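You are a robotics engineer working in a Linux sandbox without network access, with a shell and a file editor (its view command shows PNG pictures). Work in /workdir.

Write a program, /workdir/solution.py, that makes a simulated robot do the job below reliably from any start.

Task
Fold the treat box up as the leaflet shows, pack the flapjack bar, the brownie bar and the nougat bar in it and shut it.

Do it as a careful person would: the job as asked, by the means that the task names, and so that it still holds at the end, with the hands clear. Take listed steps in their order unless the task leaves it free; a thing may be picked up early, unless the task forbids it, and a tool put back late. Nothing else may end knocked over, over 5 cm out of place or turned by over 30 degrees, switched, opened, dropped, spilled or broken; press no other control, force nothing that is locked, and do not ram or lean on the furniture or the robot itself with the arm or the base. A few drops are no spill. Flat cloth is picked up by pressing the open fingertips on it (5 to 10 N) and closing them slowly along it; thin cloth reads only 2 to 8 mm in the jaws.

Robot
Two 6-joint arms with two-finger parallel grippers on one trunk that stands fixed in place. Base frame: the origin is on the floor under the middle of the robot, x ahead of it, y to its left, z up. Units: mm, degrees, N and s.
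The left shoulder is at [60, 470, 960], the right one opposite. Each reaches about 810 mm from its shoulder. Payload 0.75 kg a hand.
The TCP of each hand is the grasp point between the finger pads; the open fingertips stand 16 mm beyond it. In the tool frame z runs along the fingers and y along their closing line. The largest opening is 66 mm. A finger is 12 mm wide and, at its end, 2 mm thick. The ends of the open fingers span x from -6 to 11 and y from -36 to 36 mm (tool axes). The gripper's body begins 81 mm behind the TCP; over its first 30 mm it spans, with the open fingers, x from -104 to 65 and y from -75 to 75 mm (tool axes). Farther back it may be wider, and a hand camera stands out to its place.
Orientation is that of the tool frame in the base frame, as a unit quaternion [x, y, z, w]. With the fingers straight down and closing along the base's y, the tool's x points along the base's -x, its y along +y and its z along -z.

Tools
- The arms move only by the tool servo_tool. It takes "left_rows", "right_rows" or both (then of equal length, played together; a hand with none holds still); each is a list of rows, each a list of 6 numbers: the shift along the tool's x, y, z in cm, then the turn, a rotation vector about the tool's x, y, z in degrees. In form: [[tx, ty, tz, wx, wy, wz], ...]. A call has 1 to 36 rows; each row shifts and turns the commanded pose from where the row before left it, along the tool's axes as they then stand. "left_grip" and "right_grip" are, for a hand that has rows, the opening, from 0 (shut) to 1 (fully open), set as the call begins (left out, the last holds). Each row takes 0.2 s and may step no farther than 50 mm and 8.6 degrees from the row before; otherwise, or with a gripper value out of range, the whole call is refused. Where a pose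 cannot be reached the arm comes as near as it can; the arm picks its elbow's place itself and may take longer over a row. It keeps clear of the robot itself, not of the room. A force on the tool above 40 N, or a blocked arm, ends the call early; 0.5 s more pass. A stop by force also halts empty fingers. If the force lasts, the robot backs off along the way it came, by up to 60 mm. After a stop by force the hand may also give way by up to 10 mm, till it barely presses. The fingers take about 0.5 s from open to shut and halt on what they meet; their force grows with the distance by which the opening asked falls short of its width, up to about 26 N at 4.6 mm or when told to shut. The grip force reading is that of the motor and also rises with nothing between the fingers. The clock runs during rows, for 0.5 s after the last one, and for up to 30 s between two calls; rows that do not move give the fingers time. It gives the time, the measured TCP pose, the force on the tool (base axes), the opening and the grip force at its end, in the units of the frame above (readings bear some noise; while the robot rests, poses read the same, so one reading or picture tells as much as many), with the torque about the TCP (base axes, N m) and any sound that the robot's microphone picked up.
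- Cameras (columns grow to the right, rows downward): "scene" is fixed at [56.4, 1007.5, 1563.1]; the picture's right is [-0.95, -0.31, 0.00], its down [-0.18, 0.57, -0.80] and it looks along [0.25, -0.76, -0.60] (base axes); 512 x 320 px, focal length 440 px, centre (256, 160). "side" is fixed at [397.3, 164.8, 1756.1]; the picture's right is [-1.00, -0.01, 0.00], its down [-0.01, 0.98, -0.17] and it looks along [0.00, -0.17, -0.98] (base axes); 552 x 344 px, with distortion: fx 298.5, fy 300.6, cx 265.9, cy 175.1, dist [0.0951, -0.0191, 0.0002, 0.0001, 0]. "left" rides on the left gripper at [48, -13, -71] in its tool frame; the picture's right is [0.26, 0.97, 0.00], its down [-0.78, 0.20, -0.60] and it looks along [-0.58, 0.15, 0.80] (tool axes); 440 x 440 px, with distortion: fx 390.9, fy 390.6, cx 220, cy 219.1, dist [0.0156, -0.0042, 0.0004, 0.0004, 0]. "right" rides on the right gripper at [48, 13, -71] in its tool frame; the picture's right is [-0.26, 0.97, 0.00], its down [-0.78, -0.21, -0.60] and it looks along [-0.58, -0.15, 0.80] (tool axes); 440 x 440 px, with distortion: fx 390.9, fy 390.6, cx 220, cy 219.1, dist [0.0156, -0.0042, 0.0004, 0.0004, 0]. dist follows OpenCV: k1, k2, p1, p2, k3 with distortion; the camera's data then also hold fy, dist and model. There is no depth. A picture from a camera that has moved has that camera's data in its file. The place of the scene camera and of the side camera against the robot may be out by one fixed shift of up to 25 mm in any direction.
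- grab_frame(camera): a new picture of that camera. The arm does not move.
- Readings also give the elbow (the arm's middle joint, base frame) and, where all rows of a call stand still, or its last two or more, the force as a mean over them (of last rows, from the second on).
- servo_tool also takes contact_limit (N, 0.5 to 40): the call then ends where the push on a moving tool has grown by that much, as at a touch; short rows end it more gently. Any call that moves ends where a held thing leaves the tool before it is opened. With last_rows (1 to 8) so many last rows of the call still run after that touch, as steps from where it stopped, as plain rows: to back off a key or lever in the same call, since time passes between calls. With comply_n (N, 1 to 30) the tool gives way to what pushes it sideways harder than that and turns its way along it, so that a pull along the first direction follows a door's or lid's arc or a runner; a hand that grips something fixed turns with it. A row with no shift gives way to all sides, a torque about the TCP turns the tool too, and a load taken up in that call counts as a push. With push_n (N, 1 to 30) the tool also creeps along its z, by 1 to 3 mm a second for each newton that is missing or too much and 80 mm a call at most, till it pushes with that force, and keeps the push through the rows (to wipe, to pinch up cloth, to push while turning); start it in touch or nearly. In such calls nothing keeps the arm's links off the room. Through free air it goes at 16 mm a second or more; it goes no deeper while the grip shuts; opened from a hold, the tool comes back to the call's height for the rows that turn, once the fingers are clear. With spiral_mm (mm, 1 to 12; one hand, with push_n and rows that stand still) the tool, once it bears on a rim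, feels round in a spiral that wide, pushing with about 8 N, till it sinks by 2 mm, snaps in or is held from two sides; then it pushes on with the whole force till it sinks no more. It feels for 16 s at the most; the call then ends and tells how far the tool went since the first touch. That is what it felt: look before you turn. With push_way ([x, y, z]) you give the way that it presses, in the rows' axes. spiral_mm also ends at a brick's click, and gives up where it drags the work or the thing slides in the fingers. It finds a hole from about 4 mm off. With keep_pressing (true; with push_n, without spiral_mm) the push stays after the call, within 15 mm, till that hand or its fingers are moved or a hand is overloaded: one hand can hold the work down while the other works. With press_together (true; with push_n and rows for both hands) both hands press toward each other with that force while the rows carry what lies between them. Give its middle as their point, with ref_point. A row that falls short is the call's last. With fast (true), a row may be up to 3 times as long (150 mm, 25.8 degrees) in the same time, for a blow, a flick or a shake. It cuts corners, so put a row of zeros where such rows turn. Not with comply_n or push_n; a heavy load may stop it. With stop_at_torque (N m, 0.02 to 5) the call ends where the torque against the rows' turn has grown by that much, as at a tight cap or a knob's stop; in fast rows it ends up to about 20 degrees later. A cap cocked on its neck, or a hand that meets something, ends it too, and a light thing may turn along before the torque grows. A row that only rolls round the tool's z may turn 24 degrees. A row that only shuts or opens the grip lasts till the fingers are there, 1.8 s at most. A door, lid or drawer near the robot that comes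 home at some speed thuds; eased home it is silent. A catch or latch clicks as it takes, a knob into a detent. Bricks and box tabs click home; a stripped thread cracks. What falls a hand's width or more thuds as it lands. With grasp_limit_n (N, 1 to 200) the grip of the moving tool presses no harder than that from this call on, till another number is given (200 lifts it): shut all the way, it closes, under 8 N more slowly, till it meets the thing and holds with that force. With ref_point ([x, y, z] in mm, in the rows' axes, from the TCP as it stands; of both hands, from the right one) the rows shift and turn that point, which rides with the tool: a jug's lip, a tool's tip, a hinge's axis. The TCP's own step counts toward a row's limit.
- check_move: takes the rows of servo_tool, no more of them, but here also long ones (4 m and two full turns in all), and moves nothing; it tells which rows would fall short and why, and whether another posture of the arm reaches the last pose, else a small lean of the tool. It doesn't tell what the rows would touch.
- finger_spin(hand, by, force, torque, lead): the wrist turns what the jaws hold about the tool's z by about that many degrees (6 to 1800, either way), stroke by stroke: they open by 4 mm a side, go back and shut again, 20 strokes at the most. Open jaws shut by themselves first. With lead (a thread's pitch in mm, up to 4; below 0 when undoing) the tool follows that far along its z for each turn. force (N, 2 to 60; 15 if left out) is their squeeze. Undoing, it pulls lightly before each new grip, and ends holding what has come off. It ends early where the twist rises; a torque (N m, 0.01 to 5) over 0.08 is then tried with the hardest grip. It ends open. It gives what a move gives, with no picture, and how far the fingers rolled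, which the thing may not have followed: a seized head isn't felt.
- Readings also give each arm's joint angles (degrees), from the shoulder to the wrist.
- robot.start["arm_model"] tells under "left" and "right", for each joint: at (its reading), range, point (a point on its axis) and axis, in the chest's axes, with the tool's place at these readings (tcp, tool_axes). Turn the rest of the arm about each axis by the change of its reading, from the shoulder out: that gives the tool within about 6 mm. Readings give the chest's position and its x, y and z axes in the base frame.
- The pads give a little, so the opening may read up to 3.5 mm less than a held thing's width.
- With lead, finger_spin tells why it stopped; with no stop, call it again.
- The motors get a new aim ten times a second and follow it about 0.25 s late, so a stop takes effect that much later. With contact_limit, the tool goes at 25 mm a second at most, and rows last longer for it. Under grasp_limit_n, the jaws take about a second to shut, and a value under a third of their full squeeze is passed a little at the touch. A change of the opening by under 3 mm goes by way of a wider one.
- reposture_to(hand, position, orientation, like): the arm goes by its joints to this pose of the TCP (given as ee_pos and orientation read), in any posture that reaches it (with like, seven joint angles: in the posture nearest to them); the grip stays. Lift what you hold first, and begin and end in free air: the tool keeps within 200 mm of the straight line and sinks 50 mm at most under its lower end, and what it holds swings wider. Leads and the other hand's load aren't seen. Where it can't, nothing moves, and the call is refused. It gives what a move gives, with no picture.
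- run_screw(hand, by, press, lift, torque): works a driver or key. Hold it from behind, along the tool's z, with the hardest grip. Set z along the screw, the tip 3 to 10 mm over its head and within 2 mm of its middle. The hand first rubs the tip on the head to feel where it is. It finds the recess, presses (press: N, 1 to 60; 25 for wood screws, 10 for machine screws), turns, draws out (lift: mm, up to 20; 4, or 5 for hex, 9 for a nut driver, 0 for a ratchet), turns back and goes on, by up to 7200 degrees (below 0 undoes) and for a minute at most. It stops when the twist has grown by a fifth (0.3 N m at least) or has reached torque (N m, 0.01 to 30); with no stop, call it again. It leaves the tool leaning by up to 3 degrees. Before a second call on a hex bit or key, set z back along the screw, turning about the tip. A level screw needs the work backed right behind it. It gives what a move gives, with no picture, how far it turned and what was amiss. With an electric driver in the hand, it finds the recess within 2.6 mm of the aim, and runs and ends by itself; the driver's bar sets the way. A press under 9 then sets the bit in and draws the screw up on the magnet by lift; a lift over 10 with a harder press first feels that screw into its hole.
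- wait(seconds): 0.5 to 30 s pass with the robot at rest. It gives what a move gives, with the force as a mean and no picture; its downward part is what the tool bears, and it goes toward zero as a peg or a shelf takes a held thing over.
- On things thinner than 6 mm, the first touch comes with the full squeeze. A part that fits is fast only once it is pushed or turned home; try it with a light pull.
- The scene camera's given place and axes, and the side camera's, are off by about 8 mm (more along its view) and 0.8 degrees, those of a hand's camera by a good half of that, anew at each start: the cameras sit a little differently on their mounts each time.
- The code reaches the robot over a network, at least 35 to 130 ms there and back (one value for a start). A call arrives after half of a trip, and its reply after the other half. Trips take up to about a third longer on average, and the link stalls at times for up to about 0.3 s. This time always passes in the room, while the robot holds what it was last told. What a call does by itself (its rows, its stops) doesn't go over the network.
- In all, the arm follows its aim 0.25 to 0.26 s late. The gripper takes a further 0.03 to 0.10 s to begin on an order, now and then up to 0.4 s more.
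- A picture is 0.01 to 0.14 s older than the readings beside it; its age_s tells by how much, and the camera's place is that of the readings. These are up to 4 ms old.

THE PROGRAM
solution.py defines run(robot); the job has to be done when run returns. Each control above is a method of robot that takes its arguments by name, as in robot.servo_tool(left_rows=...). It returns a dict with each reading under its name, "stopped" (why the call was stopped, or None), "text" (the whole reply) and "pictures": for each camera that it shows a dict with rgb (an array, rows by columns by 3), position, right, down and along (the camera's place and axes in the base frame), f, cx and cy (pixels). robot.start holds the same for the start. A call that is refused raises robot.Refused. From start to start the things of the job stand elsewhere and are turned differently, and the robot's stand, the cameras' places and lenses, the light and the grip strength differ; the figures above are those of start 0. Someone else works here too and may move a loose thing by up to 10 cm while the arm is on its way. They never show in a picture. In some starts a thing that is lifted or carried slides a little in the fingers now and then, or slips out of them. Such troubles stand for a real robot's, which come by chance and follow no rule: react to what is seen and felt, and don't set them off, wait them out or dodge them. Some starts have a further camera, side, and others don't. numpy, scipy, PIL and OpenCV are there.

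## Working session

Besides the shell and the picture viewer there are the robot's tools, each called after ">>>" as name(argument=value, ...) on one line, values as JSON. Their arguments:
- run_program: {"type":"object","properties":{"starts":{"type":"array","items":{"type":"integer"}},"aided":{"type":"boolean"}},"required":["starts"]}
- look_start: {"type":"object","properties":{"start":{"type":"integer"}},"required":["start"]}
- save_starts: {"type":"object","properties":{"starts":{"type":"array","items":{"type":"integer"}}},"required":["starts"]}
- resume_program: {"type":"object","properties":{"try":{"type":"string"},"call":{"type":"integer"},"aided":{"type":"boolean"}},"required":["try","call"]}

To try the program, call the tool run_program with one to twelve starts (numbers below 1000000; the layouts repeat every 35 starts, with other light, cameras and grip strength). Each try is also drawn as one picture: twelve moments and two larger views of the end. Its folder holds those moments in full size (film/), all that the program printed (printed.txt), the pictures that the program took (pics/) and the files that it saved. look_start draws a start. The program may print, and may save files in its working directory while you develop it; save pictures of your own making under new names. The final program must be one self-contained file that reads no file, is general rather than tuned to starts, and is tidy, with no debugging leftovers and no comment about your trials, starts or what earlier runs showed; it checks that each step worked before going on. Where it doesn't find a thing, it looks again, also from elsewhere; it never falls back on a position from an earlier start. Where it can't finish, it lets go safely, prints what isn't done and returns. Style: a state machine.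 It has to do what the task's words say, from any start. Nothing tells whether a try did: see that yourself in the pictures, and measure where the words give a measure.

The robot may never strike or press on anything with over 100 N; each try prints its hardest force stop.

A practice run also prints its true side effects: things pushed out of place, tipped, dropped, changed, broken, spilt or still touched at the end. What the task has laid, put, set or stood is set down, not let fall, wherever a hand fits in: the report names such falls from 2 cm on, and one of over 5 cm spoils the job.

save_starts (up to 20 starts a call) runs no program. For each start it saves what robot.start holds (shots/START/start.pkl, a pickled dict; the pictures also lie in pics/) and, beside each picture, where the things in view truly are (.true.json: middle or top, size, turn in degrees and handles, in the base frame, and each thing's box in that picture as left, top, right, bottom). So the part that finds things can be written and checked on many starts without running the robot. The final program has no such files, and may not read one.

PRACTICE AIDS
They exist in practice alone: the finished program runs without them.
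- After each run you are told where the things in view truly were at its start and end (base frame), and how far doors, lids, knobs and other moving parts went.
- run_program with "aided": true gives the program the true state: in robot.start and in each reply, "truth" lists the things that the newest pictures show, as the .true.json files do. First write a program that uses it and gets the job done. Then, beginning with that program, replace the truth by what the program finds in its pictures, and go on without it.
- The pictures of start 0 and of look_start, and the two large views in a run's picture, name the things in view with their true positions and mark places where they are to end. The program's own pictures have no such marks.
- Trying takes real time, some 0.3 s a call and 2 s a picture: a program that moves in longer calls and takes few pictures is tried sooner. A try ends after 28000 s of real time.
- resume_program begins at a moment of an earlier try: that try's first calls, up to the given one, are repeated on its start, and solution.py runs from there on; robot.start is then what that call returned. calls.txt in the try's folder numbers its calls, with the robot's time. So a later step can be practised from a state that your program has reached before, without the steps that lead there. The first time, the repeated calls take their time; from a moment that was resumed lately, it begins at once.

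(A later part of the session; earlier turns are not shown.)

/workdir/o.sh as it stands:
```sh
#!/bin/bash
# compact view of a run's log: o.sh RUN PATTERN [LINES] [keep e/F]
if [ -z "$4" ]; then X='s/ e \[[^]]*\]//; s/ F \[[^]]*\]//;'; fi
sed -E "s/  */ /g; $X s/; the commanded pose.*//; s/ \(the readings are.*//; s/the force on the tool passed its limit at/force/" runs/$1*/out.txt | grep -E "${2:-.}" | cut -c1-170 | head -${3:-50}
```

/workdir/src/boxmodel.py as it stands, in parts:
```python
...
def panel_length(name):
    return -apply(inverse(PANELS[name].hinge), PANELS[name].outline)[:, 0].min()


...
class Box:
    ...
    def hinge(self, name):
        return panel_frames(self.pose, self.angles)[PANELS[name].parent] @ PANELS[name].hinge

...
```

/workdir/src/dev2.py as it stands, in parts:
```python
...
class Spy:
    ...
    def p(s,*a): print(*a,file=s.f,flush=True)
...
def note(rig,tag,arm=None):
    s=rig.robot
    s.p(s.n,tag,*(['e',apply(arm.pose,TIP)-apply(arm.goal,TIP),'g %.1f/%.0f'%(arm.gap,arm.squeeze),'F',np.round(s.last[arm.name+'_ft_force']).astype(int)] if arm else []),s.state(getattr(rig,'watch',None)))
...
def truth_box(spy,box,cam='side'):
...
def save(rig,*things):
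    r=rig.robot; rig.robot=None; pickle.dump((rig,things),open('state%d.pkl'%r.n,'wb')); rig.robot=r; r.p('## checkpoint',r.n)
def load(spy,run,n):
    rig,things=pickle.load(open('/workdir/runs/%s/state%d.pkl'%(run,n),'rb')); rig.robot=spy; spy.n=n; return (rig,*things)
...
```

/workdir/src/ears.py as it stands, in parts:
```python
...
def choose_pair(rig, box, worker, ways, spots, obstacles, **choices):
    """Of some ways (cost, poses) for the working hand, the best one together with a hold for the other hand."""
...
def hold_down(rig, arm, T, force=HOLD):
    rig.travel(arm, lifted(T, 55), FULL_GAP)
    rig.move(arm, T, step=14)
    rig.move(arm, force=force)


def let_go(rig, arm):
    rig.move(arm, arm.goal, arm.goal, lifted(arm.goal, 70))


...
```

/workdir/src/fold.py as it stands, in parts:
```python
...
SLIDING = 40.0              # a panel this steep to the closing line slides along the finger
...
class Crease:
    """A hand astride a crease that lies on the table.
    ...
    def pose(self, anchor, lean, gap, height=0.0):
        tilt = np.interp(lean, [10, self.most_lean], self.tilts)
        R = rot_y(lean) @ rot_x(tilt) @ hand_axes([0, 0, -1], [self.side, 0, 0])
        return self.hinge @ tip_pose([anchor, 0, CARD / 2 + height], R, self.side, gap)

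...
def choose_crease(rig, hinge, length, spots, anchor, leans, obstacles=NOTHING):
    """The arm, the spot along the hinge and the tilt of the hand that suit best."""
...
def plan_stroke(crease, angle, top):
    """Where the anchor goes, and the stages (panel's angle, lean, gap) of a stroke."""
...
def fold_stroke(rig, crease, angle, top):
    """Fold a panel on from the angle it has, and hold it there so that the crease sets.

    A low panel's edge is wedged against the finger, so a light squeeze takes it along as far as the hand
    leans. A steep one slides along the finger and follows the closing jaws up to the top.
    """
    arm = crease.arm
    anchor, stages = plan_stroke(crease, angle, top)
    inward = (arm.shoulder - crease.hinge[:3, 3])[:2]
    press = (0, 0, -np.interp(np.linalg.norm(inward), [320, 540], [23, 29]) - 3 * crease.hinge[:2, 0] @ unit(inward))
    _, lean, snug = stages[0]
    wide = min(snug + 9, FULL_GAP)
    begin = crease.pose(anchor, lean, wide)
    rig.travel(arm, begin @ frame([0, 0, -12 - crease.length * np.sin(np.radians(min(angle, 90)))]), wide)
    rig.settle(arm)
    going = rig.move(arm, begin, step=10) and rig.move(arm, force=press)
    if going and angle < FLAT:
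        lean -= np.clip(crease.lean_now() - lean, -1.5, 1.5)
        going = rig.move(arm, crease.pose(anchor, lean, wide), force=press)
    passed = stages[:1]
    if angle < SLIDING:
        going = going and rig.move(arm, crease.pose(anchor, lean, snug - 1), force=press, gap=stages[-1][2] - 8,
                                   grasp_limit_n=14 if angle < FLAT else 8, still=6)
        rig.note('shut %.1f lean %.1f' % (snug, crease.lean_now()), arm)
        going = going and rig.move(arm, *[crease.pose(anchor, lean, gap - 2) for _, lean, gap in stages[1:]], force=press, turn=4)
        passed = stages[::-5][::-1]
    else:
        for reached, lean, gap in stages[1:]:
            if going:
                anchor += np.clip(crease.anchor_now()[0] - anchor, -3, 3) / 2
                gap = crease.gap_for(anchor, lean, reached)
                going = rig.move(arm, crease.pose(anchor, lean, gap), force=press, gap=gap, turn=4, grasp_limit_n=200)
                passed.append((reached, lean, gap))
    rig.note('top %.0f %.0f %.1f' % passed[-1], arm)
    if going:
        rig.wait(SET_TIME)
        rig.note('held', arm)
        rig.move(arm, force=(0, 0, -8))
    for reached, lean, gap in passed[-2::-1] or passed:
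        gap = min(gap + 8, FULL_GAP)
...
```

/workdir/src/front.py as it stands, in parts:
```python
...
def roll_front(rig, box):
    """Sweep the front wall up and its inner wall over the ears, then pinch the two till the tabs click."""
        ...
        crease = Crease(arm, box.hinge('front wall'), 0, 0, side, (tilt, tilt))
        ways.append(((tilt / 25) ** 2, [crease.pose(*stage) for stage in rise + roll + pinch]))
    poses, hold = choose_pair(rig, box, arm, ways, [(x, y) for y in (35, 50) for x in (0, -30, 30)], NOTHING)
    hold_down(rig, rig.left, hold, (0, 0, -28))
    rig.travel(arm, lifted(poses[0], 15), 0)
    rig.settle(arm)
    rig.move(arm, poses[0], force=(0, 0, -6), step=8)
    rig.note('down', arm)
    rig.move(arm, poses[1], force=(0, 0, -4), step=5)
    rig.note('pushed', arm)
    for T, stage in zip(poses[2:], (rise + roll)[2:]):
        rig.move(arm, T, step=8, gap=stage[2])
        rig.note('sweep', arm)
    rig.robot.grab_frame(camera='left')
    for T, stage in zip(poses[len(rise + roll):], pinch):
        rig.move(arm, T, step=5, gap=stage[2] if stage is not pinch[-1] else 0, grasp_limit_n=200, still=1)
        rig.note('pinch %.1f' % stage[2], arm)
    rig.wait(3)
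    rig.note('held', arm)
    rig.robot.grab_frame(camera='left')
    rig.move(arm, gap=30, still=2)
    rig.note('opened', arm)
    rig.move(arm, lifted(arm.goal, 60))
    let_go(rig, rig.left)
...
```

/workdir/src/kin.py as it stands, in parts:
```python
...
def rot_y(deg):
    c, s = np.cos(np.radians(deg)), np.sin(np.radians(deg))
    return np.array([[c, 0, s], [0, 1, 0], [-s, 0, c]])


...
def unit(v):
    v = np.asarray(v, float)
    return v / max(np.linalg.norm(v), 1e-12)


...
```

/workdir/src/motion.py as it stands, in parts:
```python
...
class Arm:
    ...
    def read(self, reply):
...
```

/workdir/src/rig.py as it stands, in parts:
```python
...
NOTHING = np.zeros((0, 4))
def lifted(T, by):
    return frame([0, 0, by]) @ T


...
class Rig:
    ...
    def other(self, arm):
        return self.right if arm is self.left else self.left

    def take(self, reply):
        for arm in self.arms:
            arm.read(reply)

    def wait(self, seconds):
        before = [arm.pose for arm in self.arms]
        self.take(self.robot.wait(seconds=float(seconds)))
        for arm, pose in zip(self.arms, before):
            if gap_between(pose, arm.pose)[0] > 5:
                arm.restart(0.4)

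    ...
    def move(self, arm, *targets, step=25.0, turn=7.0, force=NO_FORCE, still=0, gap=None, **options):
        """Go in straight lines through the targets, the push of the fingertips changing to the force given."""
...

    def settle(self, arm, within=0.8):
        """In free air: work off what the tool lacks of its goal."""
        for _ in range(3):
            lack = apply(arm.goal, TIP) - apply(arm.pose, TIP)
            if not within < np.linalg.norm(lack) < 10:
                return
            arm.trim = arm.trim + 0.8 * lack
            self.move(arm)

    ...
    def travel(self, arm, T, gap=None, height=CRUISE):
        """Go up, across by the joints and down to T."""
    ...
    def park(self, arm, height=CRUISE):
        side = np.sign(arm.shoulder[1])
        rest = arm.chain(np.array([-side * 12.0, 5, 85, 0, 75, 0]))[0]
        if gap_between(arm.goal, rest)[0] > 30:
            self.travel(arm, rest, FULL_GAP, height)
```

>>> resume_program(try="024_start27", call=358, aided=true)

```text
start 27: the program ran to its end; ended at 958 s after 158 calls; force stops 2, the hardest at 41 N; side effects: none; picture: runs/032_start27/film.png
truly, at the start (base frame, mm): treat box middle [447.0, 51.0, 741.0], turned 0.0 degrees; flapjack bar middle [320.0, -190.0, 750.0], turned -71.0 degrees; treat box inside top [447.0, 52.0, 743.0], turned 0.0 degrees; brownie bar middle [450.0, -221.0, 750.0], turned -124.0 degrees; nougat bar middle [565.0, -273.0, 749.0], turned -108.0 degrees; treat box left side middle [326.0, 51.0, 741.0], turned to 0.0 degrees (shut 90.0, open 0.0); treat box left front ear middle [325.0, -61.0, 741.0], turned to -0.0 degrees (shut 90.0, open 0.0); treat box front wall middle [446.0, -60.0, 741.0], turned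 to -0.0 degrees (shut 90.0, open 0.0); treat box wall top middle [446.0, -88.0, 741.0], turned to -0.0 degrees (shut 90.0, open 0.0); treat box left back ear middle [327.0, 161.0, 741.0], turned to 0.0 degrees (shut 90.0, open 0.0); treat box inner wall middle [446.0, -114.0, 741.0], turned to 0.0 degrees (shut 90.0, open 0.0); treat box back wall middle [447.0, 161.0, 741.0], turned to -0.0 degrees (shut 90.0, open 0.0); treat box right side middle [567.0, 50.0, 741.0], turned to 0.0 degrees (shut 90.0, open 0.0); treat box right front ear middle [566.0, -63.0, 741.0], turned to -0.0 degrees (shut 90.0, open 0.0); treat box left lid wing middle [337.0, 271.0, 741.0], turned to 0.0 degrees (shut 90.0, open 0.0); treat box right back ear middle [568.0, 160.0, 741.0], turned to 0.0 degrees (shut 90.0, open 0.0)
truly, at the end (base frame, mm): treat box middle [422.0, 58.0, 741.0], turned 0.0 degrees; flapjack bar middle [317.0, -192.0, 750.0], turned -68.0 degrees; treat box inside top [422.0, 60.0, 743.0], turned 0.0 degrees; brownie bar middle [450.0, -221.0, 750.0], turned -124.0 degrees; nougat bar middle [565.0, -273.0, 749.0], turned -108.0 degrees; treat box lid flap middle [420.0, 354.0, 761.0], turned to 95.4 degrees (shut 90.0, open 0.0); thumb screw middle [465.0, 465.0, 763.0], turned 90.0 degrees; thumb screw middle [525.0, 465.0, 763.0], turned 90.0 degrees; treat box right lid wing middle [512.0, 278.0, 760.0], turned to 91.6 degrees (shut 90.0, open 0.0); treat box lid middle [420.0, 275.0, 742.0], turned to -0.0 degrees (shut 90.0, open 0.0); treat box left lid wing middle [329.0, 277.0, 760.0], turned to 91.0 degrees (shut 90.0, open 0.0); parts pad middle [465.0, 540.0, 750.0], turned -90.0 degrees; camera cover middle [493.0, 570.0, 755.0], turned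 -90.0 degrees; face plate middle [390.0, 570.0, 761.0], turned -90.0 degrees; treat box right back ear middle [495.0, 143.0, 769.0], turned to 87.7 degrees (shut 90.0, open 0.0); treat box back wall middle [421.0, 169.0, 742.0], turned to 0.0 degrees (shut 90.0, open 0.0)
truly, parts that move: treat box left side turns from 90 (shut) to 0 (open) degrees: 0 at the start, 0 to 145 on the way, 76 at the end; treat box left front ear turns from 90 (shut) to 0 (open) degrees: -0 at the start, -25.3 to 149.6 on the way, 87.3 at the end; treat box front wall turns from 90 (shut) to 0 (open) degrees: -0 at the start, -0 to 0.7 on the way, 0.2 at the end; treat box wall top turns from 90 (shut) to 0 (open) degrees: -0 at the start, -0 to 0.4 on the way, 0.2 at the end; treat box left back ear turns from 90 (shut) to 0 (open) degrees: 0 at the start, -25.3 to 151.1 on the way, 88.1 at the end; treat box inner wall turns from 90 (shut) to 0 (open) degrees: 0 at the start, -0.1 to 0 on the way, -0.1 at the end; treat box back wall turns from 90 (shut) to 0 (open) degrees: -0 at the start, -1.2 to 0.4 on the way, 0 at the end; treat box right side turns from 90 (shut) to 0 (open) degrees: 0 at the start, 0 to 158.2 on the way, 81.4 at the end
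```

```bash
cd /workdir; ./o.sh 032 "." 70 1
```

```text
== right side left -60 -1 (0, 0)
372 top 165 50 7.1 e [8.1 2.2 7.6] g 10.1/12 F [ 5 -1 28] [418, 57] 1 R=146
373 held e [5.4 2. 3.7] g 9.7/11 F [ 4 -1 27] [418, 57] 1 R=156
380 released e [ 0.1 -0.7 -1.3] g 66.1/0 F [ 6 -8 -3] [413, 59] 1 R=92
== left side left 60 1 (-10, -20)
 !! 392 ['stopped in row 1 (left hand): the held thing left the tool
392 top 149 50 16.9 e [0. 0. 0.] g 17.6/2 F [ 1 -1 0] [413, 57] 1 L=141
397 released e [2.3 0.5 3.9] g 65.9/0 F [-1 1 -4] [427, 56] 1 L=85
408 dragged [412, 60] 0 L=85
== left side left 60 1 (-10, -20)
 !! 422 ['stopped in row 1 (left hand): force 40 N
422 top 149 50 16.3 e [0. 0. 0.] g 16.4/1 F [ 2 -2 0] [413, 58] 1 L=140
427 released e [0.2 1.5 3.8] g 65.5/0 F [-1 1 -4] [423, 59] 0 L=85
436 ear held e [ 1.8 -0. 1.2] g 0.0/24 F [ 6 -4 -4] [423, 60] 0 L=77 R=91 LF=-10 RF=-29 LB=151 LW=91
439 ear released e [ 1.2 -1.5 1.7] g 0.0/24 F [-1 0 -5] [421, 57] 0 L=77 R=91 LF=-10 RF=-29 LB=88 LW=91
449 ear held e [-0.6 -1.4 -0.6] g 0.0/21 F [-6 3 2] [424, 58] 1 L=77 R=84 LF=-10 RF=-29 LB=88 RB=150 RW=92
452 ear released e [-1.4 -1.3 1. ] g 0.0/21 F [-1 0 -3] [423, 57] 0 L=77 R=84 RF=-29 LB=88 RB=88 RW=92
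462 ear held e [ 3.1 0.7 -1.4] g 0.0/22 F [-5 -6 2] [422, 57] 0 L=76 R=84 LF=150 RF=-29 LB=88 RB=88
465 ear released e [ 0.4 3.3 -3.8] g 0.0/22 F [ 0 0 -5] [421, 59] 0 L=76 R=84 LF=88 RF=-29 LB=88 RB=88 LW=91
475 ear held e [ 1. 0.2 -1.5] g 0.0/23 F [-7 -7 2] [422, 58] 0 L=76 R=82 LF=87 RF=150 LB=88 RB=88
478 ear released e [ 0.6 1.3 -3.5] g 0.0/24 F [ 1 2 -4] [421, 59] 0 L=76 R=81 LF=87 RF=87 LB=88 RB=88 RW=92
## checkpoint 482
490 down e [-2.5 -2.2 -0.3] g 0.0/22 F [-8 -7 14] [423, 57] 0 L=76 R=81 LF=87 RF=87 F=0 T=0 I=-0
491 pushed e [ 6.4 -14.6 0.1] g 0.0/22 F [-11 -15 15] [423, 57] 0 L=76 R=81 LF=87 RF=87 F=0 T=0 I=-0
492 sweep e [ 0.1 -0.4 2.4] g 0.0/21 F [-1 -1 -5] [423, 57] 0 L=76 R=81 LF=87 RF=87 F=0 T=0 I=-0
493 sweep e [ 2.1 -2.4 1.3] g 0.0/22 F [ 0 -1 -5] [423, 57] 0 L=76 R=81 LF=87 RF=87 F=0 T=0 I=-0
494 sweep e [ 2.7 -3.6 1.6] g 0.0/22 F [ 0 -1 -5] [423, 57] 0 L=76 R=81 LF=87 RF=87 F=0 T=0 I=-0
495 sweep e [ 2.8 -2.8 0.5] g 0.0/22 F [-1 -1 -4] [423, 57] 0 L=76 R=81 LF=87 RF=87 F=0 T=0 I=-0
496 sweep e [ 3.1 -1.9 0.5] g 0.0/21 F [ 0 -1 -4] [423, 57] 0 L=76 R=81 LF=87 RF=87 F=0 T=0 I=-0
497 sweep e [ 2.7 -2.6 0.2] g 0.0/22 F [-1 -1 -3] [423, 57] 0 L=76 R=81 LF=87 RF=87 F=0 T=0 I=-0
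498 sweep e [ 2.8 -2.9 -0.4] g 0.0/22 F [-6 -6 2] [423, 57] 0 L=76 R=81 LF=87 RF=87 F=0 T=0 I=-0
499 sweep e [ 2.8 -2. -0.1] g 42.5/0 F [-8 -6 2] [423, 57] 0 L=76 R=81 LF=87 RF=87 F=0 T=0 I=-0
500 sweep e [ 3.1 -4.4 0.9] g 42.5/0 F [-7 -8 1] [423, 57] 0 L=76 R=81 LF=87 RF=87 F=0 T=0 I=-0
501 sweep e [ 4. -3.1 0.6] g 42.5/0 F [-7 -7 1] [423, 57] 0 L=76 R=81 LF=87 RF=87 F=0 T=0 I=-0
502 sweep e [ 4.1 -3.3 0.7] g 42.5/0 F [-8 -8 2] [423, 57] 0 L=76 R=81 LF=87 RF=87 F=0 T=0 I=-0
504 pinch 39.3 e [ 3.6 -4.2 1.3] g 39.8/0 F [-6 -6 2] [423, 57] 0 L=76 R=81 LF=87 RF=87 F=0 T=0 I=-0
505 pinch 34.1 e [ 2.5 -2. 2.2] g 33.8/0 F [ -8 -10 2] [423, 57] 0 L=76 R=81 LF=87 RF=87 F=0 T=0 I=-0
506 pinch 27.3 e [ 1.5 -1. 2.6] g 26.8/0 F [-10 -11 2] [423, 57] 0 L=76 R=81 LF=87 RF=87 F=0 T=0 I=-0
507 pinch 20.2 e [ 2.4 -1.3 2.2] g 19.8/0 F [-10 -13 2] [423, 57] 0 L=76 R=81 LF=87 RF=87 F=0 T=0 I=-0
508 pinch 14.1 e [ 2.4 -1.7 2.8] g 13.9/0 F [-11 -13 1] [423, 57] 0 L=76 R=81 LF=87 RF=87 F=0 T=0 I=-0
509 pinch 8.0 e [ 3.9 -1.6 2.6] g 0.0/24 F [-10 -11 2] [423, 57] 0 L=76 R=81 LF=87 RF=87 F=0 T=0 I=-0
510 held e [ 3.6 -1. 2.4] g 0.0/24 F [-7 -9 1] [423, 57] 0 L=76 R=81 LF=87 RF=87 F=0 T=0 I=-0
512 opened e [ 3.5 -1.1 2.7] g 30.1/0 F [ -9 -13 2] [423, 57] 0 L=76 R=81 LF=87 RF=87 F=0 T=0 I=-0
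514 front released e [3.8 0.1 1.8] g 30.1/0 F [ 0 0 -4] [422, 58] 0 L=76 R=81 LF=87 RF=87 F=0 T=0 I=-0
## checkpoint 516
```

```bash
cd /workdir; python3 - <<'EOF'
s=open('src/front.py').read()
a=s.index("    rise = "); b=s.index("    roll = ")
s=s[:a]+"""    lifts = ((0, -14, 101, 13), (8, -14, 100, 13), (16, -18, 98, 12), (25, -24, 95, 10), (35, -30, 90, 8), (45, -30, 82, 4),
             (57, -30, 77, 3), (70, -30, 78, 3))
    rise = [(-112, -14, 0, -3)] + [(-far * np.cos(np.radians(a)) - 2, lean, 0, far * np.sin(np.radians(a)) - 3) for a, lean, far, _ in lifts]
    pushes = [box.hinge('front wall')[:3, :3] @ rot_y(min(a, 25) - 10)[:, 0] * push for a, _, _, push in lifts]
"""+s[b:]
s=s.replace("rig.move(arm, poses[1], force=(0, 0, -4), step=5)","rig.move(arm, poses[1], force=pushes[0] + (0, 0, -6), step=3)")
s=s.replace("""    for T, stage in zip(poses[2:], (rise + roll)[2:]):
        rig.move(arm, T, step=8, gap=stage[2])""","""    for T, stage, push in zip(poses[2:], (rise + roll)[2:], pushes[1:] + pushes[-1:] * 4):
        rig.move(arm, T, step=5, gap=stage[2], force=push)""").replace("grasp_limit_n=200, still=1)","grasp_limit_n=200, still=1, force=(0, 0, -3))").replace("    rig.settle(arm)\n","")
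open('src/front.py','w').write(s)
s=open('src/rig.py').read()
s=s.replace("""        for arm in self.arms:
            arm.read(reply)
""","""        for arm in self.arms:
            arm.read(reply)
        self.slipped = 'held thing' in (reply['stopped'] or '')
""")
s=s.replace("""    def settle(self""","""    def work(self, arm, *targets, **options):
        \"\"\"A move that goes on where card slides out of the jaws.\"\"\"
        return self.move(arm, *targets, **options) or (self.slipped and self.move(arm, *targets[-1:], **options))

    def settle(self""")
open('src/rig.py','w').write(s)
s=open('src/fold.py').read()
s=s.replace("going = rig.move(arm, crease.pose(anchor, lean, gap), force=press, gap=gap, turn=4, grasp_limit_n=200)","going = rig.work(arm, crease.pose(anchor, lean, gap), force=press, gap=gap, turn=4, grasp_limit_n=200)")
s=s.replace("""@ unit(inward))
""","""@ unit(inward)
             + 3 * (angle >= SLIDING))
""")
open('src/fold.py','w').write(s)
EOF
cat > solution.py <<'EOF'
import sys; sys.path.insert(0,'/workdir/src')
from front import *
from dev2 import *
def run(robot):
    spy=Spy(robot); rig,box=load(spy,'032_start27',482)
    P=np.array([410,62,0.])
    for name,spots,want in [('right side',(0,30,-30),94),('left side',(0,30,-30),94)]:
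        rig.watch=[name]
        truth_box(spy,box); a=box.angles[name]
        c=choose_crease(rig,box.hinge(name),panel_length(name),spots,38,(15,25,40))
        rig.park(rig.other(c.arm))
        spy.p('==',name,c.arm.name,c.along,c.side,c.tilts,plan_stroke(c,a,95))
        fold_stroke(rig,c,a,95)
    rig.park(c.arm)
    truth_box(spy,box); save(rig,box)
    rig.watch=['front wall','wall top','inner wall','left side','right side','left front ear','right front ear']
    roll_front(rig,box)
    for a in rig.arms: rig.park(a)
    save(rig,box)
EOF
```

```text
(no output)
```

>>> resume_program(try="032_start27", call=482, aided=true)

```text
start 27: the program crashed; ended at 908 s after 1 calls; force stops 1, the hardest at 40 N; side effects: none; picture: runs/033_start27/film.png
truly, at the start (base frame, mm): treat box middle [447.0, 51.0, 741.0], turned 0.0 degrees; flapjack bar middle [320.0, -190.0, 750.0], turned -71.0 degrees; treat box inside top [447.0, 52.0, 743.0], turned 0.0 degrees; brownie bar middle [450.0, -221.0, 750.0], turned -124.0 degrees; nougat bar middle [565.0, -273.0, 749.0], turned -108.0 degrees; treat box left side middle [326.0, 51.0, 741.0], turned to 0.0 degrees (shut 90.0, open 0.0); treat box left front ear middle [325.0, -61.0, 741.0], turned to -0.0 degrees (shut 90.0, open 0.0); treat box front wall middle [446.0, -60.0, 741.0], turned to -0.0 degrees (shut 90.0, open 0.0); treat box wall top middle [446.0, -88.0, 741.0], turned to -0.0 degrees (shut 90.0, open 0.0); treat box left back ear middle [327.0, 161.0, 741.0], turned to 0.0 degrees (shut 90.0, open 0.0); treat box inner wall middle [446.0, -114.0, 741.0], turned to 0.0 degrees (shut 90.0, open 0.0); treat box back wall middle [447.0, 161.0, 741.0], turned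 to -0.0 degrees (shut 90.0, open 0.0); treat box right side middle [567.0, 50.0, 741.0], turned to 0.0 degrees (shut 90.0, open 0.0); treat box right front ear middle [566.0, -63.0, 741.0], turned to -0.0 degrees (shut 90.0, open 0.0); treat box left lid wing middle [337.0, 271.0, 741.0], turned to 0.0 degrees (shut 90.0, open 0.0); treat box right back ear middle [568.0, 160.0, 741.0], turned to 0.0 degrees (shut 90.0, open 0.0)
truly, at the end (base frame, mm): treat box middle [421.0, 59.0, 741.0], turned 0.0 degrees; flapjack bar middle [317.0, -192.0, 750.0], turned -68.0 degrees; treat box inside top [421.0, 61.0, 743.0], turned 0.0 degrees; brownie bar middle [450.0, -221.0, 750.0], turned -124.0 degrees; nougat bar middle [565.0, -273.0, 749.0], turned -108.0 degrees; thumb screw middle [465.0, 465.0, 763.0], turned 90.0 degrees; treat box lid flap middle [420.0, 355.0, 761.0], turned to 95.4 degrees (shut 90.0, open 0.0); thumb screw middle [525.0, 465.0, 763.0], turned 90.0 degrees; treat box right lid wing middle [511.0, 279.0, 760.0], turned to 91.6 degrees (shut 90.0, open 0.0); treat box lid middle [420.0, 275.0, 742.0], turned to -0.0 degrees (shut 90.0, open 0.0); treat box left lid wing middle [328.0, 278.0, 760.0], turned to 91.1 degrees (shut 90.0, open 0.0); parts pad middle [465.0, 540.0, 750.0], turned -90.0 degrees; camera cover middle [493.0, 570.0, 755.0], turned -90.0 degrees; face plate middle [390.0, 570.0, 761.0], turned -90.0 degrees; treat box right back ear middle [494.0, 144.0, 769.0], turned to 87.8 degrees (shut 90.0, open 0.0); treat box back wall middle [420.0, 170.0, 742.0], turned to 0.0 degrees (shut 90.0, open 0.0)
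truly, parts that move: treat box left side turns from 90 (shut) to 0 (open) degrees: 0 at the start, 0 to 141.1 on the way, 76 at the end; treat box left front ear turns from 90 (shut) to 0 (open) degrees: -0 at the start, -17 to 149.6 on the way, 87.4 at the end; treat box front wall turns from 90 (shut) to 0 (open) degrees: -0 at the start, -0 to 0.5 on the way, 0.2 at the end; treat box wall top turns from 90 (shut) to 0 (open) degrees: -0 at the start, -0 to 0.4 on the way, 0.2 at the end; treat box left back ear turns from 90 (shut) to 0 (open) degrees: 0 at the start, -17.1 to 151.1 on the way, 88.2 at the end; treat box inner wall turns from 90 (shut) to 0 (open) degrees: 0 at the start, -0.1 to 0 on the way, -0.1 at the end; treat box back wall turns from 90 (shut) to 0 (open) degrees: -0 at the start, -0.1 to 0.4 on the way, 0 at the end; treat box right side turns from 90 (shut) to 0 (open) degrees: 0 at the start, 0 to 158.2 on the way, 81.4 at the end
Traceback (most recent call last):
  File "solution.py", line 10, in run
    c=choose_crease(rig,box.hinge(name),panel_length(name),spots,38,(15,25,40))
  File "/workdir/src/fold.py", line 72, in choose_crease
    cost += abs(arm.joints_for(crease.pose(anchor, 0, 60))[5]) / 2000 + abs(along) / 2000
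                ~~~~~~~~~~~~~~~~~~~~~~~~~~~~~~~~~~~~~~~~~~^^^
TypeError: 'NoneType' object is not subscriptable
```

```bash
cd /workdir; ./o.sh 033 "." 70 1
```

```text
(no output)
```

```bash
cd /workdir; sed -i 's/arm.joints_for(crease.pose(anchor, 0, 60))\[5\]/arm.joints_for(poses[0])[5]/' src/fold.py; sed -i 's/(15,25,40))/(5,25,40),as_balls(box.raised_points()))/' solution.py
```

```text
(no output)
```

>>> resume_program(try="032_start27", call=482, aided=true)

```text
start 27: the program ran to its end; ended at 1014 s after 61 calls; force stops 1, the hardest at 40 N; side effects: none; picture: runs/034_start27/film.png
truly, at the start (base frame, mm): treat box middle [447.0, 51.0, 741.0], turned 0.0 degrees; flapjack bar middle [320.0, -190.0, 750.0], turned -71.0 degrees; treat box inside top [447.0, 52.0, 743.0], turned 0.0 degrees; brownie bar middle [450.0, -221.0, 750.0], turned -124.0 degrees; nougat bar middle [565.0, -273.0, 749.0], turned -108.0 degrees; treat box left side middle [326.0, 51.0, 741.0], turned to 0.0 degrees (shut 90.0, open 0.0); treat box left front ear middle [325.0, -61.0, 741.0], turned to -0.0 degrees (shut 90.0, open 0.0); treat box front wall middle [446.0, -60.0, 741.0], turned to -0.0 degrees (shut 90.0, open 0.0); treat box wall top middle [446.0, -88.0, 741.0], turned to -0.0 degrees (shut 90.0, open 0.0); treat box left back ear middle [327.0, 161.0, 741.0], turned to 0.0 degrees (shut 90.0, open 0.0); treat box inner wall middle [446.0, -114.0, 741.0], turned to 0.0 degrees (shut 90.0, open 0.0); treat box back wall middle [447.0, 161.0, 741.0], turned to -0.0 degrees (shut 90.0, open 0.0); treat box right side middle [567.0, 50.0, 741.0], turned to 0.0 degrees (shut 90.0, open 0.0); treat box right front ear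 middle [566.0, -63.0, 741.0], turned to -0.0 degrees (shut 90.0, open 0.0); treat box left lid wing middle [337.0, 271.0, 741.0], turned to 0.0 degrees (shut 90.0, open 0.0); treat box right back ear middle [568.0, 160.0, 741.0], turned to 0.0 degrees (shut 90.0, open 0.0)
truly, at the end (base frame, mm): treat box middle [427.0, 65.0, 741.0], turned 2.0 degrees; flapjack bar middle [317.0, -192.0, 750.0], turned -68.0 degrees; treat box inside top [427.0, 66.0, 743.0], turned 2.0 degrees; brownie bar middle [450.0, -221.0, 750.0], turned -124.0 degrees; nougat bar middle [565.0, -273.0, 749.0], turned -108.0 degrees; thumb screw middle [465.0, 465.0, 763.0], turned 90.0 degrees; thumb screw middle [525.0, 465.0, 763.0], turned 90.0 degrees; treat box lid flap middle [419.0, 360.0, 761.0], turned to 95.3 degrees (shut 90.0, open 0.0); treat box right lid wing middle [512.0, 287.0, 760.0], turned to 91.6 degrees (shut 90.0, open 0.0); treat box lid middle [421.0, 281.0, 742.0], turned to -0.1 degrees (shut 90.0, open 0.0); treat box left lid wing middle [329.0, 282.0, 760.0], turned to 91.0 degrees (shut 90.0, open 0.0); parts pad middle [465.0, 540.0, 750.0], turned -90.0 degrees; camera cover middle [493.0, 570.0, 755.0], turned -90.0 degrees; face plate middle [390.0, 570.0, 761.0], turned -90.0 degrees; treat box right back ear middle [494.0, 151.0, 766.0], turned to 87.5 degrees (shut 90.0, open 0.0); treat box back wall middle [424.0, 176.0, 742.0], turned to 0.1 degrees (shut 90.0, open 0.0)
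truly, parts that move: treat box left side turns from 90 (shut) to 0 (open) degrees: 0 at the start, 0 to 92 on the way, 85.8 at the end; treat box left front ear turns from 90 (shut) to 0 (open) degrees: -0 at the start, -0 to 125.6 on the way, 87.5 at the end; treat box front wall turns from 90 (shut) to 0 (open) degrees: -0 at the start, -0 to 39.5 on the way, 16.9 at the end; treat box wall top turns from 90 (shut) to 0 (open) degrees: -0 at the start, -0 to 114.4 on the way, 66.5 at the end; treat box left back ear turns from 90 (shut) to 0 (open) degrees: 0 at the start, 0 to 88.2 on the way, 87.9 at the end; treat box inner wall turns from 90 (shut) to 0 (open) degrees: 0 at the start, -0.1 to 15 on the way, 0.1 at the end; treat box back wall turns from 90 (shut) to 0 (open) degrees: -0 at the start, -0 to 0.3 on the way, 0.1 at the end; treat box right side turns from 90 (shut) to 0 (open) degrees: 0 at the start, 0 to 92 on the way, 89.7 at the end
```

```bash
cd /workdir; ./o.sh 034 "." 70 1
```

```text
== right side left -30 -1 (10, 10) (38, [(81.4, np.float64(27.66859041332079), np.float64(60.41684991633606)), (np.float64(95.0), np.float64(37.01437464967185), np.float6
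490 top 95 37 53.0 e [3.2 1.2 0.3] g 54.4/2 F [ 8 -7 15] [422, 60] 1 R=92
491 held e [2.2 1.6 0.1] g 54.2/2 F [ 7 -7 15] [421, 61] 1 R=92
494 released e [0.2 0.7 4. ] g 65.9/0 F [ 8 -7 -3] [420, 59] 0 R=92
== left side left 30 -1 (-10, -10) (38, [(76.0, np.float64(20.083769270626817), np.float64(60.84692110490923)), (np.float64(95.0), np.float64(36.08376927062682), np.float
504 top 95 36 54.4 e [-1.7 -0.2 -0.2] g 56.0/5 F [-13 11 26] [420, 59] 1 L=92
505 held e [-0.7 -1.1 -0.3] g 56.0/4 F [-9 7 25] [420, 58] 1 L=92
508 released e [-1. 1.4 -0.5] g 65.5/0 F [-1 2 -5] [422, 58] 1 L=86
## checkpoint 511
516 down e [-3.3 -0.8 -0.9] g 0.0/24 F [-4 -6 18] [423, 57] 1 L=86 R=92 LF=87 RF=87 F=0 T=0 I=-0
517 pushed e [-2.8 0.1 -0.7] g 0.0/24 F [-10 -23 12] [423, 57] 1 L=86 R=92 LF=87 RF=87 F=0 T=0 I=-0
518 sweep e [-2. -1.2 -5.4] g 0.0/23 F [ -2 -14 -5] [423, 57] 1 L=86 R=92 LF=87 RF=87 F=3 T=3 I=2
519 sweep e [-1.7 0. -1.3] g 0.0/23 F [ 6 -7 -1] [423, 57] 1 L=86 R=92 LF=87 RF=87 F=4 T=13 I=12
520 sweep e [-2. 2.4 -0.7] g 0.0/23 F [ 6 -2 0] [423, 58] 1 L=86 R=92 LF=87 RF=87 F=4 T=30 I=15
521 sweep e [-2.4 6.7 1.1] g 0.0/23 F [ 5 1 -2] [423, 58] 1 L=86 R=92 LF=87 RF=87 F=9 T=48 I=14
522 sweep e [-0.4 0.7 -3.5] g 0.0/23 F [-8 -9 2] [423, 58] 1 L=86 R=92 LF=87 RF=87 F=11 T=58 I=12
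523 sweep e [-0.3 -1.9 -3.3] g 0.0/23 F [ -8 -10 1] [423, 58] 1 L=86 R=92 LF=87 RF=87 F=19 T=65 I=12
524 sweep e [ 3.1 -3.3 -4.3] g 0.0/23 F [-7 -9 2] [423, 58] 1 L=86 R=91 LF=87 RF=87 F=25 T=72 I=12
525 sweep e [ 2.5 0.1 -1.5] g 41.9/1 F [-7 -9 3] [423, 58] 1 L=86 R=91 LF=87 RF=87 F=24 T=58 I=6
526 sweep e [ 2.8 -1. -0.9] g 41.9/1 F [ -8 -11 4] [423, 58] 1 L=86 R=91 LF=87 RF=87 F=32 T=84 I=9
527 sweep e [ 2.7 -1.8 -0.8] g 42.1/2 F [ -8 -12 3] [423, 58] 1 L=86 R=91 LF=87 RF=87 F=34 T=105 I=9
528 sweep e [ 3.7 -3.3 8.1] g 42.8/4 F [-15 -22 17] [424, 58] 1 L=88 R=91 LF=105 RF=103 F=37 T=112 I=8
530 pinch 39.3 e [ 4.3 -2.4 15.9] g 40.3/2 F [-14 -20 24] [424, 58] 1 L=88 R=91 LF=113 RF=115 F=38 T=113 I=6
531 pinch 34.1 e [ 4.7 -0.8 20.4] g 35.5/4 F [-16 -22 25] [425, 59] 1 L=88 R=91 LF=117 RF=121 F=39 T=114 I=6
532 pinch 27.3 e [ 5.2 0.7 23. ] g 28.8/4 F [-14 -20 24] [425, 59] 1 L=88 R=91 LF=122 RF=127 F=39 T=114 I=5
533 pinch 20.2 e [ 5.2 1.5 24.7] g 21.6/5 F [-14 -20 25] [425, 59] 1 L=88 R=91 LF=126 RF=132 F=40 T=114 I=5
 !! 534 ['stopped in row 2 (right hand): force 40 N
534 pinch 14.1 e [0. 0. 0.] g 15.5/3 F [7 8 5] [426, 59] 2 L=88 R=90 LF=120 RF=124 F=39 T=114 I=5
535 pinch 8.0 e [3.4 2.4 5.5] g 0.0/24 F [ -9 -12 2] [427, 65] 2 L=86 R=90 LF=88 RF=87 F=17 T=66 I=0
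536 held e [3.1 2.9 5.4] g 0.0/24 F [ -6 -10 1] [427, 65] 2 L=86 R=90 LF=88 RF=87 F=17 T=66 I=0
538 opened e [5.4 5.1 9.4] g 30.1/0 F [ -7 -11 2] [427, 65] 2 L=86 R=90 LF=88 RF=87 F=17 T=66 I=0
540 front released e [ 3.7 4.2 10.3] g 30.1/0 F [ 0 0 -3] [427, 65] 2 L=86 R=90 LF=88 RF=87 F=17 T=66 I=0
541 UNEXPECTED [ 2.6 -2.3 -0.8 -3.3 0.7 1.2] [-9.4 2.7 84.2 -3.3 75.7 1.2] e [-1.7 8.8 23.3] g 65.5/0 F [ 8 -2 3] [427, 65] 2 L=86 R=90 LF=88 RF=87 F=17 T=66 I=0
## checkpoint 543
```

```bash
cd /workdir; cat > src/front.py <<'EOF'
from ears import *

# ---------------------------------------------------------------- the front wall

def on_inner_wall(wall, bend, along):
    """Distance inward from the front crease, and height, of a point on the inner wall's outer face."""
    turns = np.radians([wall, wall + 0.7 * min(bend, 130), wall + bend, wall + bend - 90])
    lengths = np.array([48.0, 6.8, along, CARD / 2])
    return -lengths @ np.cos(turns), lengths @ np.sin(turns) - CARD / 2


def roll_front(rig, box):
    """Sweep the front wall up and its inner wall over the ears, then pinch the two till the tabs click."""
    arm, hinge = rig.right, box.hinge('front wall')
    rise = [(-112, -14, 0, -3), (-103, -14, 0, -3), (-101, -14, 0, 11), (-96, -18, 0, 24), (-88, -22, 0, 37), (-76, -25, 0, 49),
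            (-62, -25, 0, 55), (-64, -25, 0, 26)]
    pushes = [hinge[:3, :3] @ (inward, 0, -down) for inward, down in ((0, 5), (13, 4), (13, 0), (12, 1), (9, 2), (5, 1), (0, 0), (0, 0))]
    roll = []
    for wall, bend, along in ((15, 70, 15), (28, 70, 15), (40, 72, 15), (53, 75, 16), (65, 80, 19), (77, 85, 24), (87, 90, 29)):
        inward, height = on_inner_wall(wall, bend, along)
        roll.append((inward, -25, 42 * (wall > 45), height))
    pinch = []
    for bend, lean in ((110, -21), (128, -15), (145, -8), (160, -2), (172, 2)):
        inward, height = on_inner_wall(90, bend, 31)
        pinch.append((inward, lean, (inward + CARD / 2) / np.cos(np.radians(lean)), height))
    pinch.append((7.3, 3, 8.0, 15))
    ways = []
    for side, tilt in product((1, -1), (0, 10, -10, 20, -20)):
        crease = Crease(arm, hinge, 0, 0, side, (tilt, tilt))
        ways.append(((tilt / 25) ** 2, [crease.pose(*stage) for stage in rise + roll + pinch]))
    poses, hold = choose_pair(rig, box, arm, ways, [(x, y) for y in (35, 50) for x in (0, -30, 30)], NOTHING)
    hold_down(rig, rig.left, hold, (0, 0, -28))
    rig.travel(arm, lifted(poses[0], 15), 0)
    for T, push in zip(poses, pushes):
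        rig.move(arm, T, step=5, force=push)
        rig.note('lift', arm)
    for T, stage in zip(poses[len(rise):], roll):
        rig.move(arm, T, step=5, gap=stage[2], force=3 * hinge[:3, 0])
        rig.note('sweep', arm)
    rig.robot.grab_frame(camera='left')
    for T, stage in zip(poses[len(rise + roll):], pinch):
        rig.move(arm, T, step=5, gap=stage[2] if stage is not pinch[-1] else 0, grasp_limit_n=200, still=1, force=(0, 0, -3))
        rig.note('pinch %.1f' % stage[2], arm)
    rig.wait(3)
    rig.note('held', arm)
    rig.robot.grab_frame(camera='left')
    rig.move(arm, gap=30, still=2)
    rig.note('opened', arm)
    rig.move(arm, lifted(arm.goal, 60))
    let_go(rig, rig.left)
    rig.note('front released', arm)
EOF
cat > solution.py <<'EOF'
import sys; sys.path.insert(0,'/workdir/src')
from front import *
from dev2 import *
def run(robot):
    spy=Spy(robot); rig,box=load(spy,'034_start27',511)
    rig.watch=['front wall','wall top','inner wall','left side','right side','left front ear','right front ear']
    roll_front(rig,box)
    for a in rig.arms: rig.park(a)
    truth_box(spy,box);save(rig,box)
EOF
```

```text
(no output)
```

>>> resume_program(try="034_start27", call=511, aided=true)

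```text
start 27: the program ran to its end; ended at 1016 s after 35 calls; force stops 1, the hardest at 40 N; side effects: none; picture: runs/035_start27/film.png
truly, at the start (base frame, mm): treat box middle [447.0, 51.0, 741.0], turned 0.0 degrees; flapjack bar middle [320.0, -190.0, 750.0], turned -71.0 degrees; treat box inside top [447.0, 52.0, 743.0], turned 0.0 degrees; brownie bar middle [450.0, -221.0, 750.0], turned -124.0 degrees; nougat bar middle [565.0, -273.0, 749.0], turned -108.0 degrees; treat box left side middle [326.0, 51.0, 741.0], turned to 0.0 degrees (shut 90.0, open 0.0); treat box left front ear middle [325.0, -61.0, 741.0], turned to -0.0 degrees (shut 90.0, open 0.0); treat box front wall middle [446.0, -60.0, 741.0], turned to -0.0 degrees (shut 90.0, open 0.0); treat box wall top middle [446.0, -88.0, 741.0], turned to -0.0 degrees (shut 90.0, open 0.0); treat box left back ear middle [327.0, 161.0, 741.0], turned to 0.0 degrees (shut 90.0, open 0.0); treat box inner wall middle [446.0, -114.0, 741.0], turned to 0.0 degrees (shut 90.0, open 0.0); treat box back wall middle [447.0, 161.0, 741.0], turned to -0.0 degrees (shut 90.0, open 0.0); treat box right side middle [567.0, 50.0, 741.0], turned to 0.0 degrees (shut 90.0, open 0.0); treat box right front ear middle [566.0, -63.0, 741.0], turned to -0.0 degrees (shut 90.0, open 0.0); treat box left lid wing middle [337.0, 271.0, 741.0], turned to 0.0 degrees (shut 90.0, open 0.0); treat box right back ear middle [568.0, 160.0, 741.0], turned to 0.0 degrees (shut 90.0, open 0.0)
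truly, at the end (base frame, mm): treat box middle [424.0, 51.0, 741.0], turned 1.0 degrees; flapjack bar middle [317.0, -192.0, 750.0], turned -68.0 degrees; treat box inside top [424.0, 52.0, 743.0], turned 1.0 degrees; brownie bar middle [450.0, -221.0, 750.0], turned -124.0 degrees; nougat bar middle [565.0, -273.0, 749.0], turned -108.0 degrees; thumb screw middle [465.0, 465.0, 763.0], turned 90.0 degrees; thumb screw middle [525.0, 465.0, 763.0], turned 90.0 degrees; treat box lid flap middle [420.0, 346.0, 761.0], turned to 95.3 degrees (shut 90.0, open 0.0); treat box right lid wing middle [512.0, 271.0, 760.0], turned to 91.6 degrees (shut 90.0, open 0.0); treat box lid middle [421.0, 267.0, 741.0], turned to -0.0 degrees (shut 90.0, open 0.0); parts pad middle [465.0, 540.0, 750.0], turned -90.0 degrees; treat box left lid wing middle [329.0, 269.0, 760.0], turned to 91.0 degrees (shut 90.0, open 0.0); camera cover middle [493.0, 570.0, 755.0], turned -90.0 degrees; face plate middle [390.0, 570.0, 761.0], turned -90.0 degrees; treat box right back ear middle [492.0, 136.0, 765.0], turned to 87.5 degrees (shut 90.0, open 0.0); treat box back wall middle [422.0, 161.0, 741.0], turned to 0.0 degrees (shut 90.0, open 0.0)
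truly, parts that move: treat box left side turns from 90 (shut) to 0 (open) degrees: 0 at the start, 0 to 92 on the way, 85.8 at the end; treat box left front ear turns from 90 (shut) to 0 (open) degrees: -0 at the start, -0 to 97.1 on the way, 87.5 at the end; treat box front wall turns from 90 (shut) to 0 (open) degrees: -0 at the start, -0.1 to 90.9 on the way, 51.8 at the end; treat box wall top turns from 90 (shut) to 0 (open) degrees: -0 at the start, -0 to 98.6 on the way, 57.2 at the end; treat box left back ear turns from 90 (shut) to 0 (open) degrees: 0 at the start, 0 to 88.2 on the way, 87.9 at the end; treat box inner wall turns from 90 (shut) to 0 (open) degrees: 0 at the start, -0.1 to 14.9 on the way, 1.3 at the end; treat box back wall turns from 90 (shut) to 0 (open) degrees: -0 at the start, -0 to 0.3 on the way, 0 at the end; treat box right side turns from 90 (shut) to 0 (open) degrees: 0 at the start, 0 to 92 on the way, 90.6 at the end
```

```bash
cd /workdir; ./o.sh 035 "." 70 1
```

```text
516 lift e [-3.5 -0.6 -0.7] g 0.0/24 F [-6 -7 16] [423, 57] 1 L=86 R=92 LF=87 RF=87 F=1 T=0 I=-0
517 lift e [-3.4 0.3 -0.8] g 0.0/24 F [ -9 -21 12] [423, 57] 1 L=86 R=92 LF=87 RF=87 F=0 T=0 I=-0
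518 lift e [-2.6 -1. -5.6] g 0.0/23 F [ -1 -14 -4] [423, 57] 1 L=86 R=92 LF=87 RF=87 F=3 T=2 I=2
519 lift e [-2.1 0.6 -0.7] g 0.0/23 F [ 6 -6 -1] [423, 58] 1 L=86 R=92 LF=87 RF=87 F=4 T=14 I=13
520 lift e [-1.8 -0.3 -2.1] g 0.0/23 F [ 6 -4 1] [423, 58] 1 L=86 R=92 LF=87 RF=87 F=6 T=23 I=15
521 lift e [-1.6 1.6 -1. ] g 0.0/23 F [-2 -5 -1] [423, 58] 1 L=86 R=92 LF=87 RF=87 F=8 T=40 I=15
522 lift e [ 0.3 -4.4 -4.3] g 0.0/24 F [-10 -11 2] [424, 58] 1 L=86 R=92 LF=87 RF=87 F=9 T=51 I=14
523 lift e [ 4.8 -5. 0.8] g 0.0/24 F [ 0 -2 7] [424, 58] 1 L=86 R=92 LF=87 RF=87 F=-0 T=60 I=10
524 sweep e [ 4.4 -1.1 -0.7] g 0.0/23 F [-6 -9 5] [424, 58] 1 L=86 R=92 LF=87 RF=87 F=2 T=75 I=10
525 sweep e [ 4.5 -3.5 -3.1] g 0.0/24 F [-1 -5 -4] [424, 58] 1 L=86 R=92 LF=87 RF=87 F=13 T=74 I=9
526 sweep e [ 4.4 -2.6 -3.3] g 0.0/24 F [ -7 -11 2] [424, 58] 1 L=86 R=92 LF=87 RF=87 F=19 T=84 I=9
527 sweep e [2.7 1.6 0.7] g 41.2/0 F [ 8 5 -3] [424, 58] 1 L=86 R=91 LF=87 RF=87 F=35 T=86 I=8
528 sweep e [ 2.3 -0.1 -1.5] g 41.2/0 F [ -8 -11 3] [424, 58] 1 L=86 R=91 LF=87 RF=88 F=44 T=91 I=8
529 sweep e [ 2.5 -0.6 0.8] g 41.6/0 F [ -8 -11 5] [424, 58] 1 L=86 R=91 LF=87 RF=88 F=58 T=90 I=7
530 sweep e [ 1.9 9.8 14.4] g 41.2/0 F [-7 -9 10] [424, 58] 1 L=86 R=91 LF=96 RF=90 F=90 T=66 I=2
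532 pinch 40.5 e [ 2.2 6.8 24.6] g 40.9/0 F [-15 -18 25] [424, 58] 1 L=86 R=91 LF=97 RF=98 F=91 T=70 I=2
533 pinch 34.8 e [ 2.7 7.5 28.8] g 35.6/2 F [-17 -20 29] [424, 58] 1 L=87 R=90 LF=97 RF=100 F=91 T=74 I=2
 !! 534 ['stopped in row 2 (right hand): force 40 N
534 pinch 27.6 e [0. 0. 0.] g 27.5/1 F [5 4 5] [424, 59] 2 L=87 R=90 LF=97 RF=97 F=91 T=73 I=2
535 pinch 20.3 e [ 4.6 13.3 29. ] g 20.3/0 F [-9 -8 17] [425, 59] 2 L=90 R=90 LF=94 RF=90 F=90 T=97 I=4
536 pinch 14.1 e [ 4.9 14.6 28.8] g 14.6/0 F [-8 -8 17] [425, 59] 2 L=91 R=90 LF=94 RF=90 F=91 T=98 I=4
537 pinch 8.0 e [ 6.1 13.6 28. ] g 0.0/23 F [-4 -5 14] [425, 60] 2 L=91 R=90 LF=93 RF=90 F=91 T=99 I=10
538 held e [ 6.1 13.9 28.2] g 0.0/24 F [-4 -4 15] [425, 60] 2 L=91 R=91 LF=91 RF=90 F=91 T=99 I=10
540 opened e [ 3.3 19.7 29. ] g 29.5/0 F [ 7 12 13] [424, 51] 1 L=91 R=91 LF=90 RF=90 F=90 T=98 I=8
542 front released e [ 2.2 2.1 11.6] g 30.1/0 F [-2 -2 -4] [424, 51] 1 L=86 R=91 LF=88 RF=88 F=52 T=57 I=1
543 UNEXPECTED [ 2.5 -3.1 0.4 -3.1 0.1 0.9] [-9.5 1.9 85.4 -3.1 75.1 0.9] e [-4.8 9. 22.1] g 65.5/0 F [ 7 -2 3] [424, 51] 1 L=86 R=91 LF=88 RF=88 F=52 T=57 I=1
## checkpoint 546
```

```bash
cd /workdir; cat > src/front.py <<'EOF'
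from ears import *

# ---------------------------------------------------------------- the front wall
# Stages of the inner fingertip: mm inward of the front crease, lean, gap, height; then N inward and N down.

LIFT = [(-112, -14, 0, -3, 0, 5), (-103, -14, 0, -3, 13, 4), (-101, -14, 0, 11, 13, 0), (-96, -18, 0, 24, 12, 1),
        (-88, -22, 0, 37, 9, 2), (-76, -25, 0, 49, 5, 1), (-62, -25, 0, 55, 0, 0), (-65, -27, 0, 24, 0, 0),
        (-53, -30, 0, 29, 4, -2), (-45, -33, 0, 40, 4, -2), (-34, -36, 0, 49, 4, -1)]
RAISE = [(-18, -40, 54, 57, 3, 0), (0, -40, 54, 61, 3, 0), (20, -40, 54, 63, 3, 0), (39, -40, 54, 59, 5, 3)]
PINCH = [(gap * np.cos(np.radians(lean)) - 2, lean, gap, 24 - gap * np.sin(np.radians(lean)), 3, 5)
         for lean, gap in ((-32, 48), (-22, 42), (-12, 35), (-4, 27), (0, 19), (2, 12), (2, 9))]


def roll_front(rig, box):
    """Sweep the front wall up and its inner wall over the ears, then pinch the two till the tabs click."""
    arm, hinge = rig.right, box.hinge('front wall')
    stages = LIFT + RAISE + PINCH
    ways = []
    for side, tilt in product((1, -1), (0, 10, -10, 20, -20)):
        crease = Crease(arm, hinge, 0, 0, side, (tilt, tilt))
        ways.append(((tilt / 25) ** 2, [crease.pose(*stage[:4]) for stage in stages]))
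    poses, hold = choose_pair(rig, box, arm, ways, [(x, y) for y in (35, 50) for x in (0, -30, 30)], NOTHING)
    hold_down(rig, rig.left, hold, (0, 0, -28))
    rig.travel(arm, lifted(poses[0], 15), 0)
    for T, (_, _, gap, _, inward, down) in zip(poses, stages):
        rig.move(arm, T, step=5, gap=gap * (gap > 10), force=hinge[:3, :3] @ (inward, 0, -down), grasp_limit_n=200)
        rig.note('stage %d' % gap, arm)
    rig.wait(3)
    rig.note('held', arm)
    rig.robot.grab_frame(camera='left')
    rig.move(arm, gap=30, still=2)
    rig.note('opened', arm)
    rig.move(arm, lifted(arm.goal, 60))
    let_go(rig, rig.left)
    rig.note('front released', arm)
EOF
```

```text
(no output)
```

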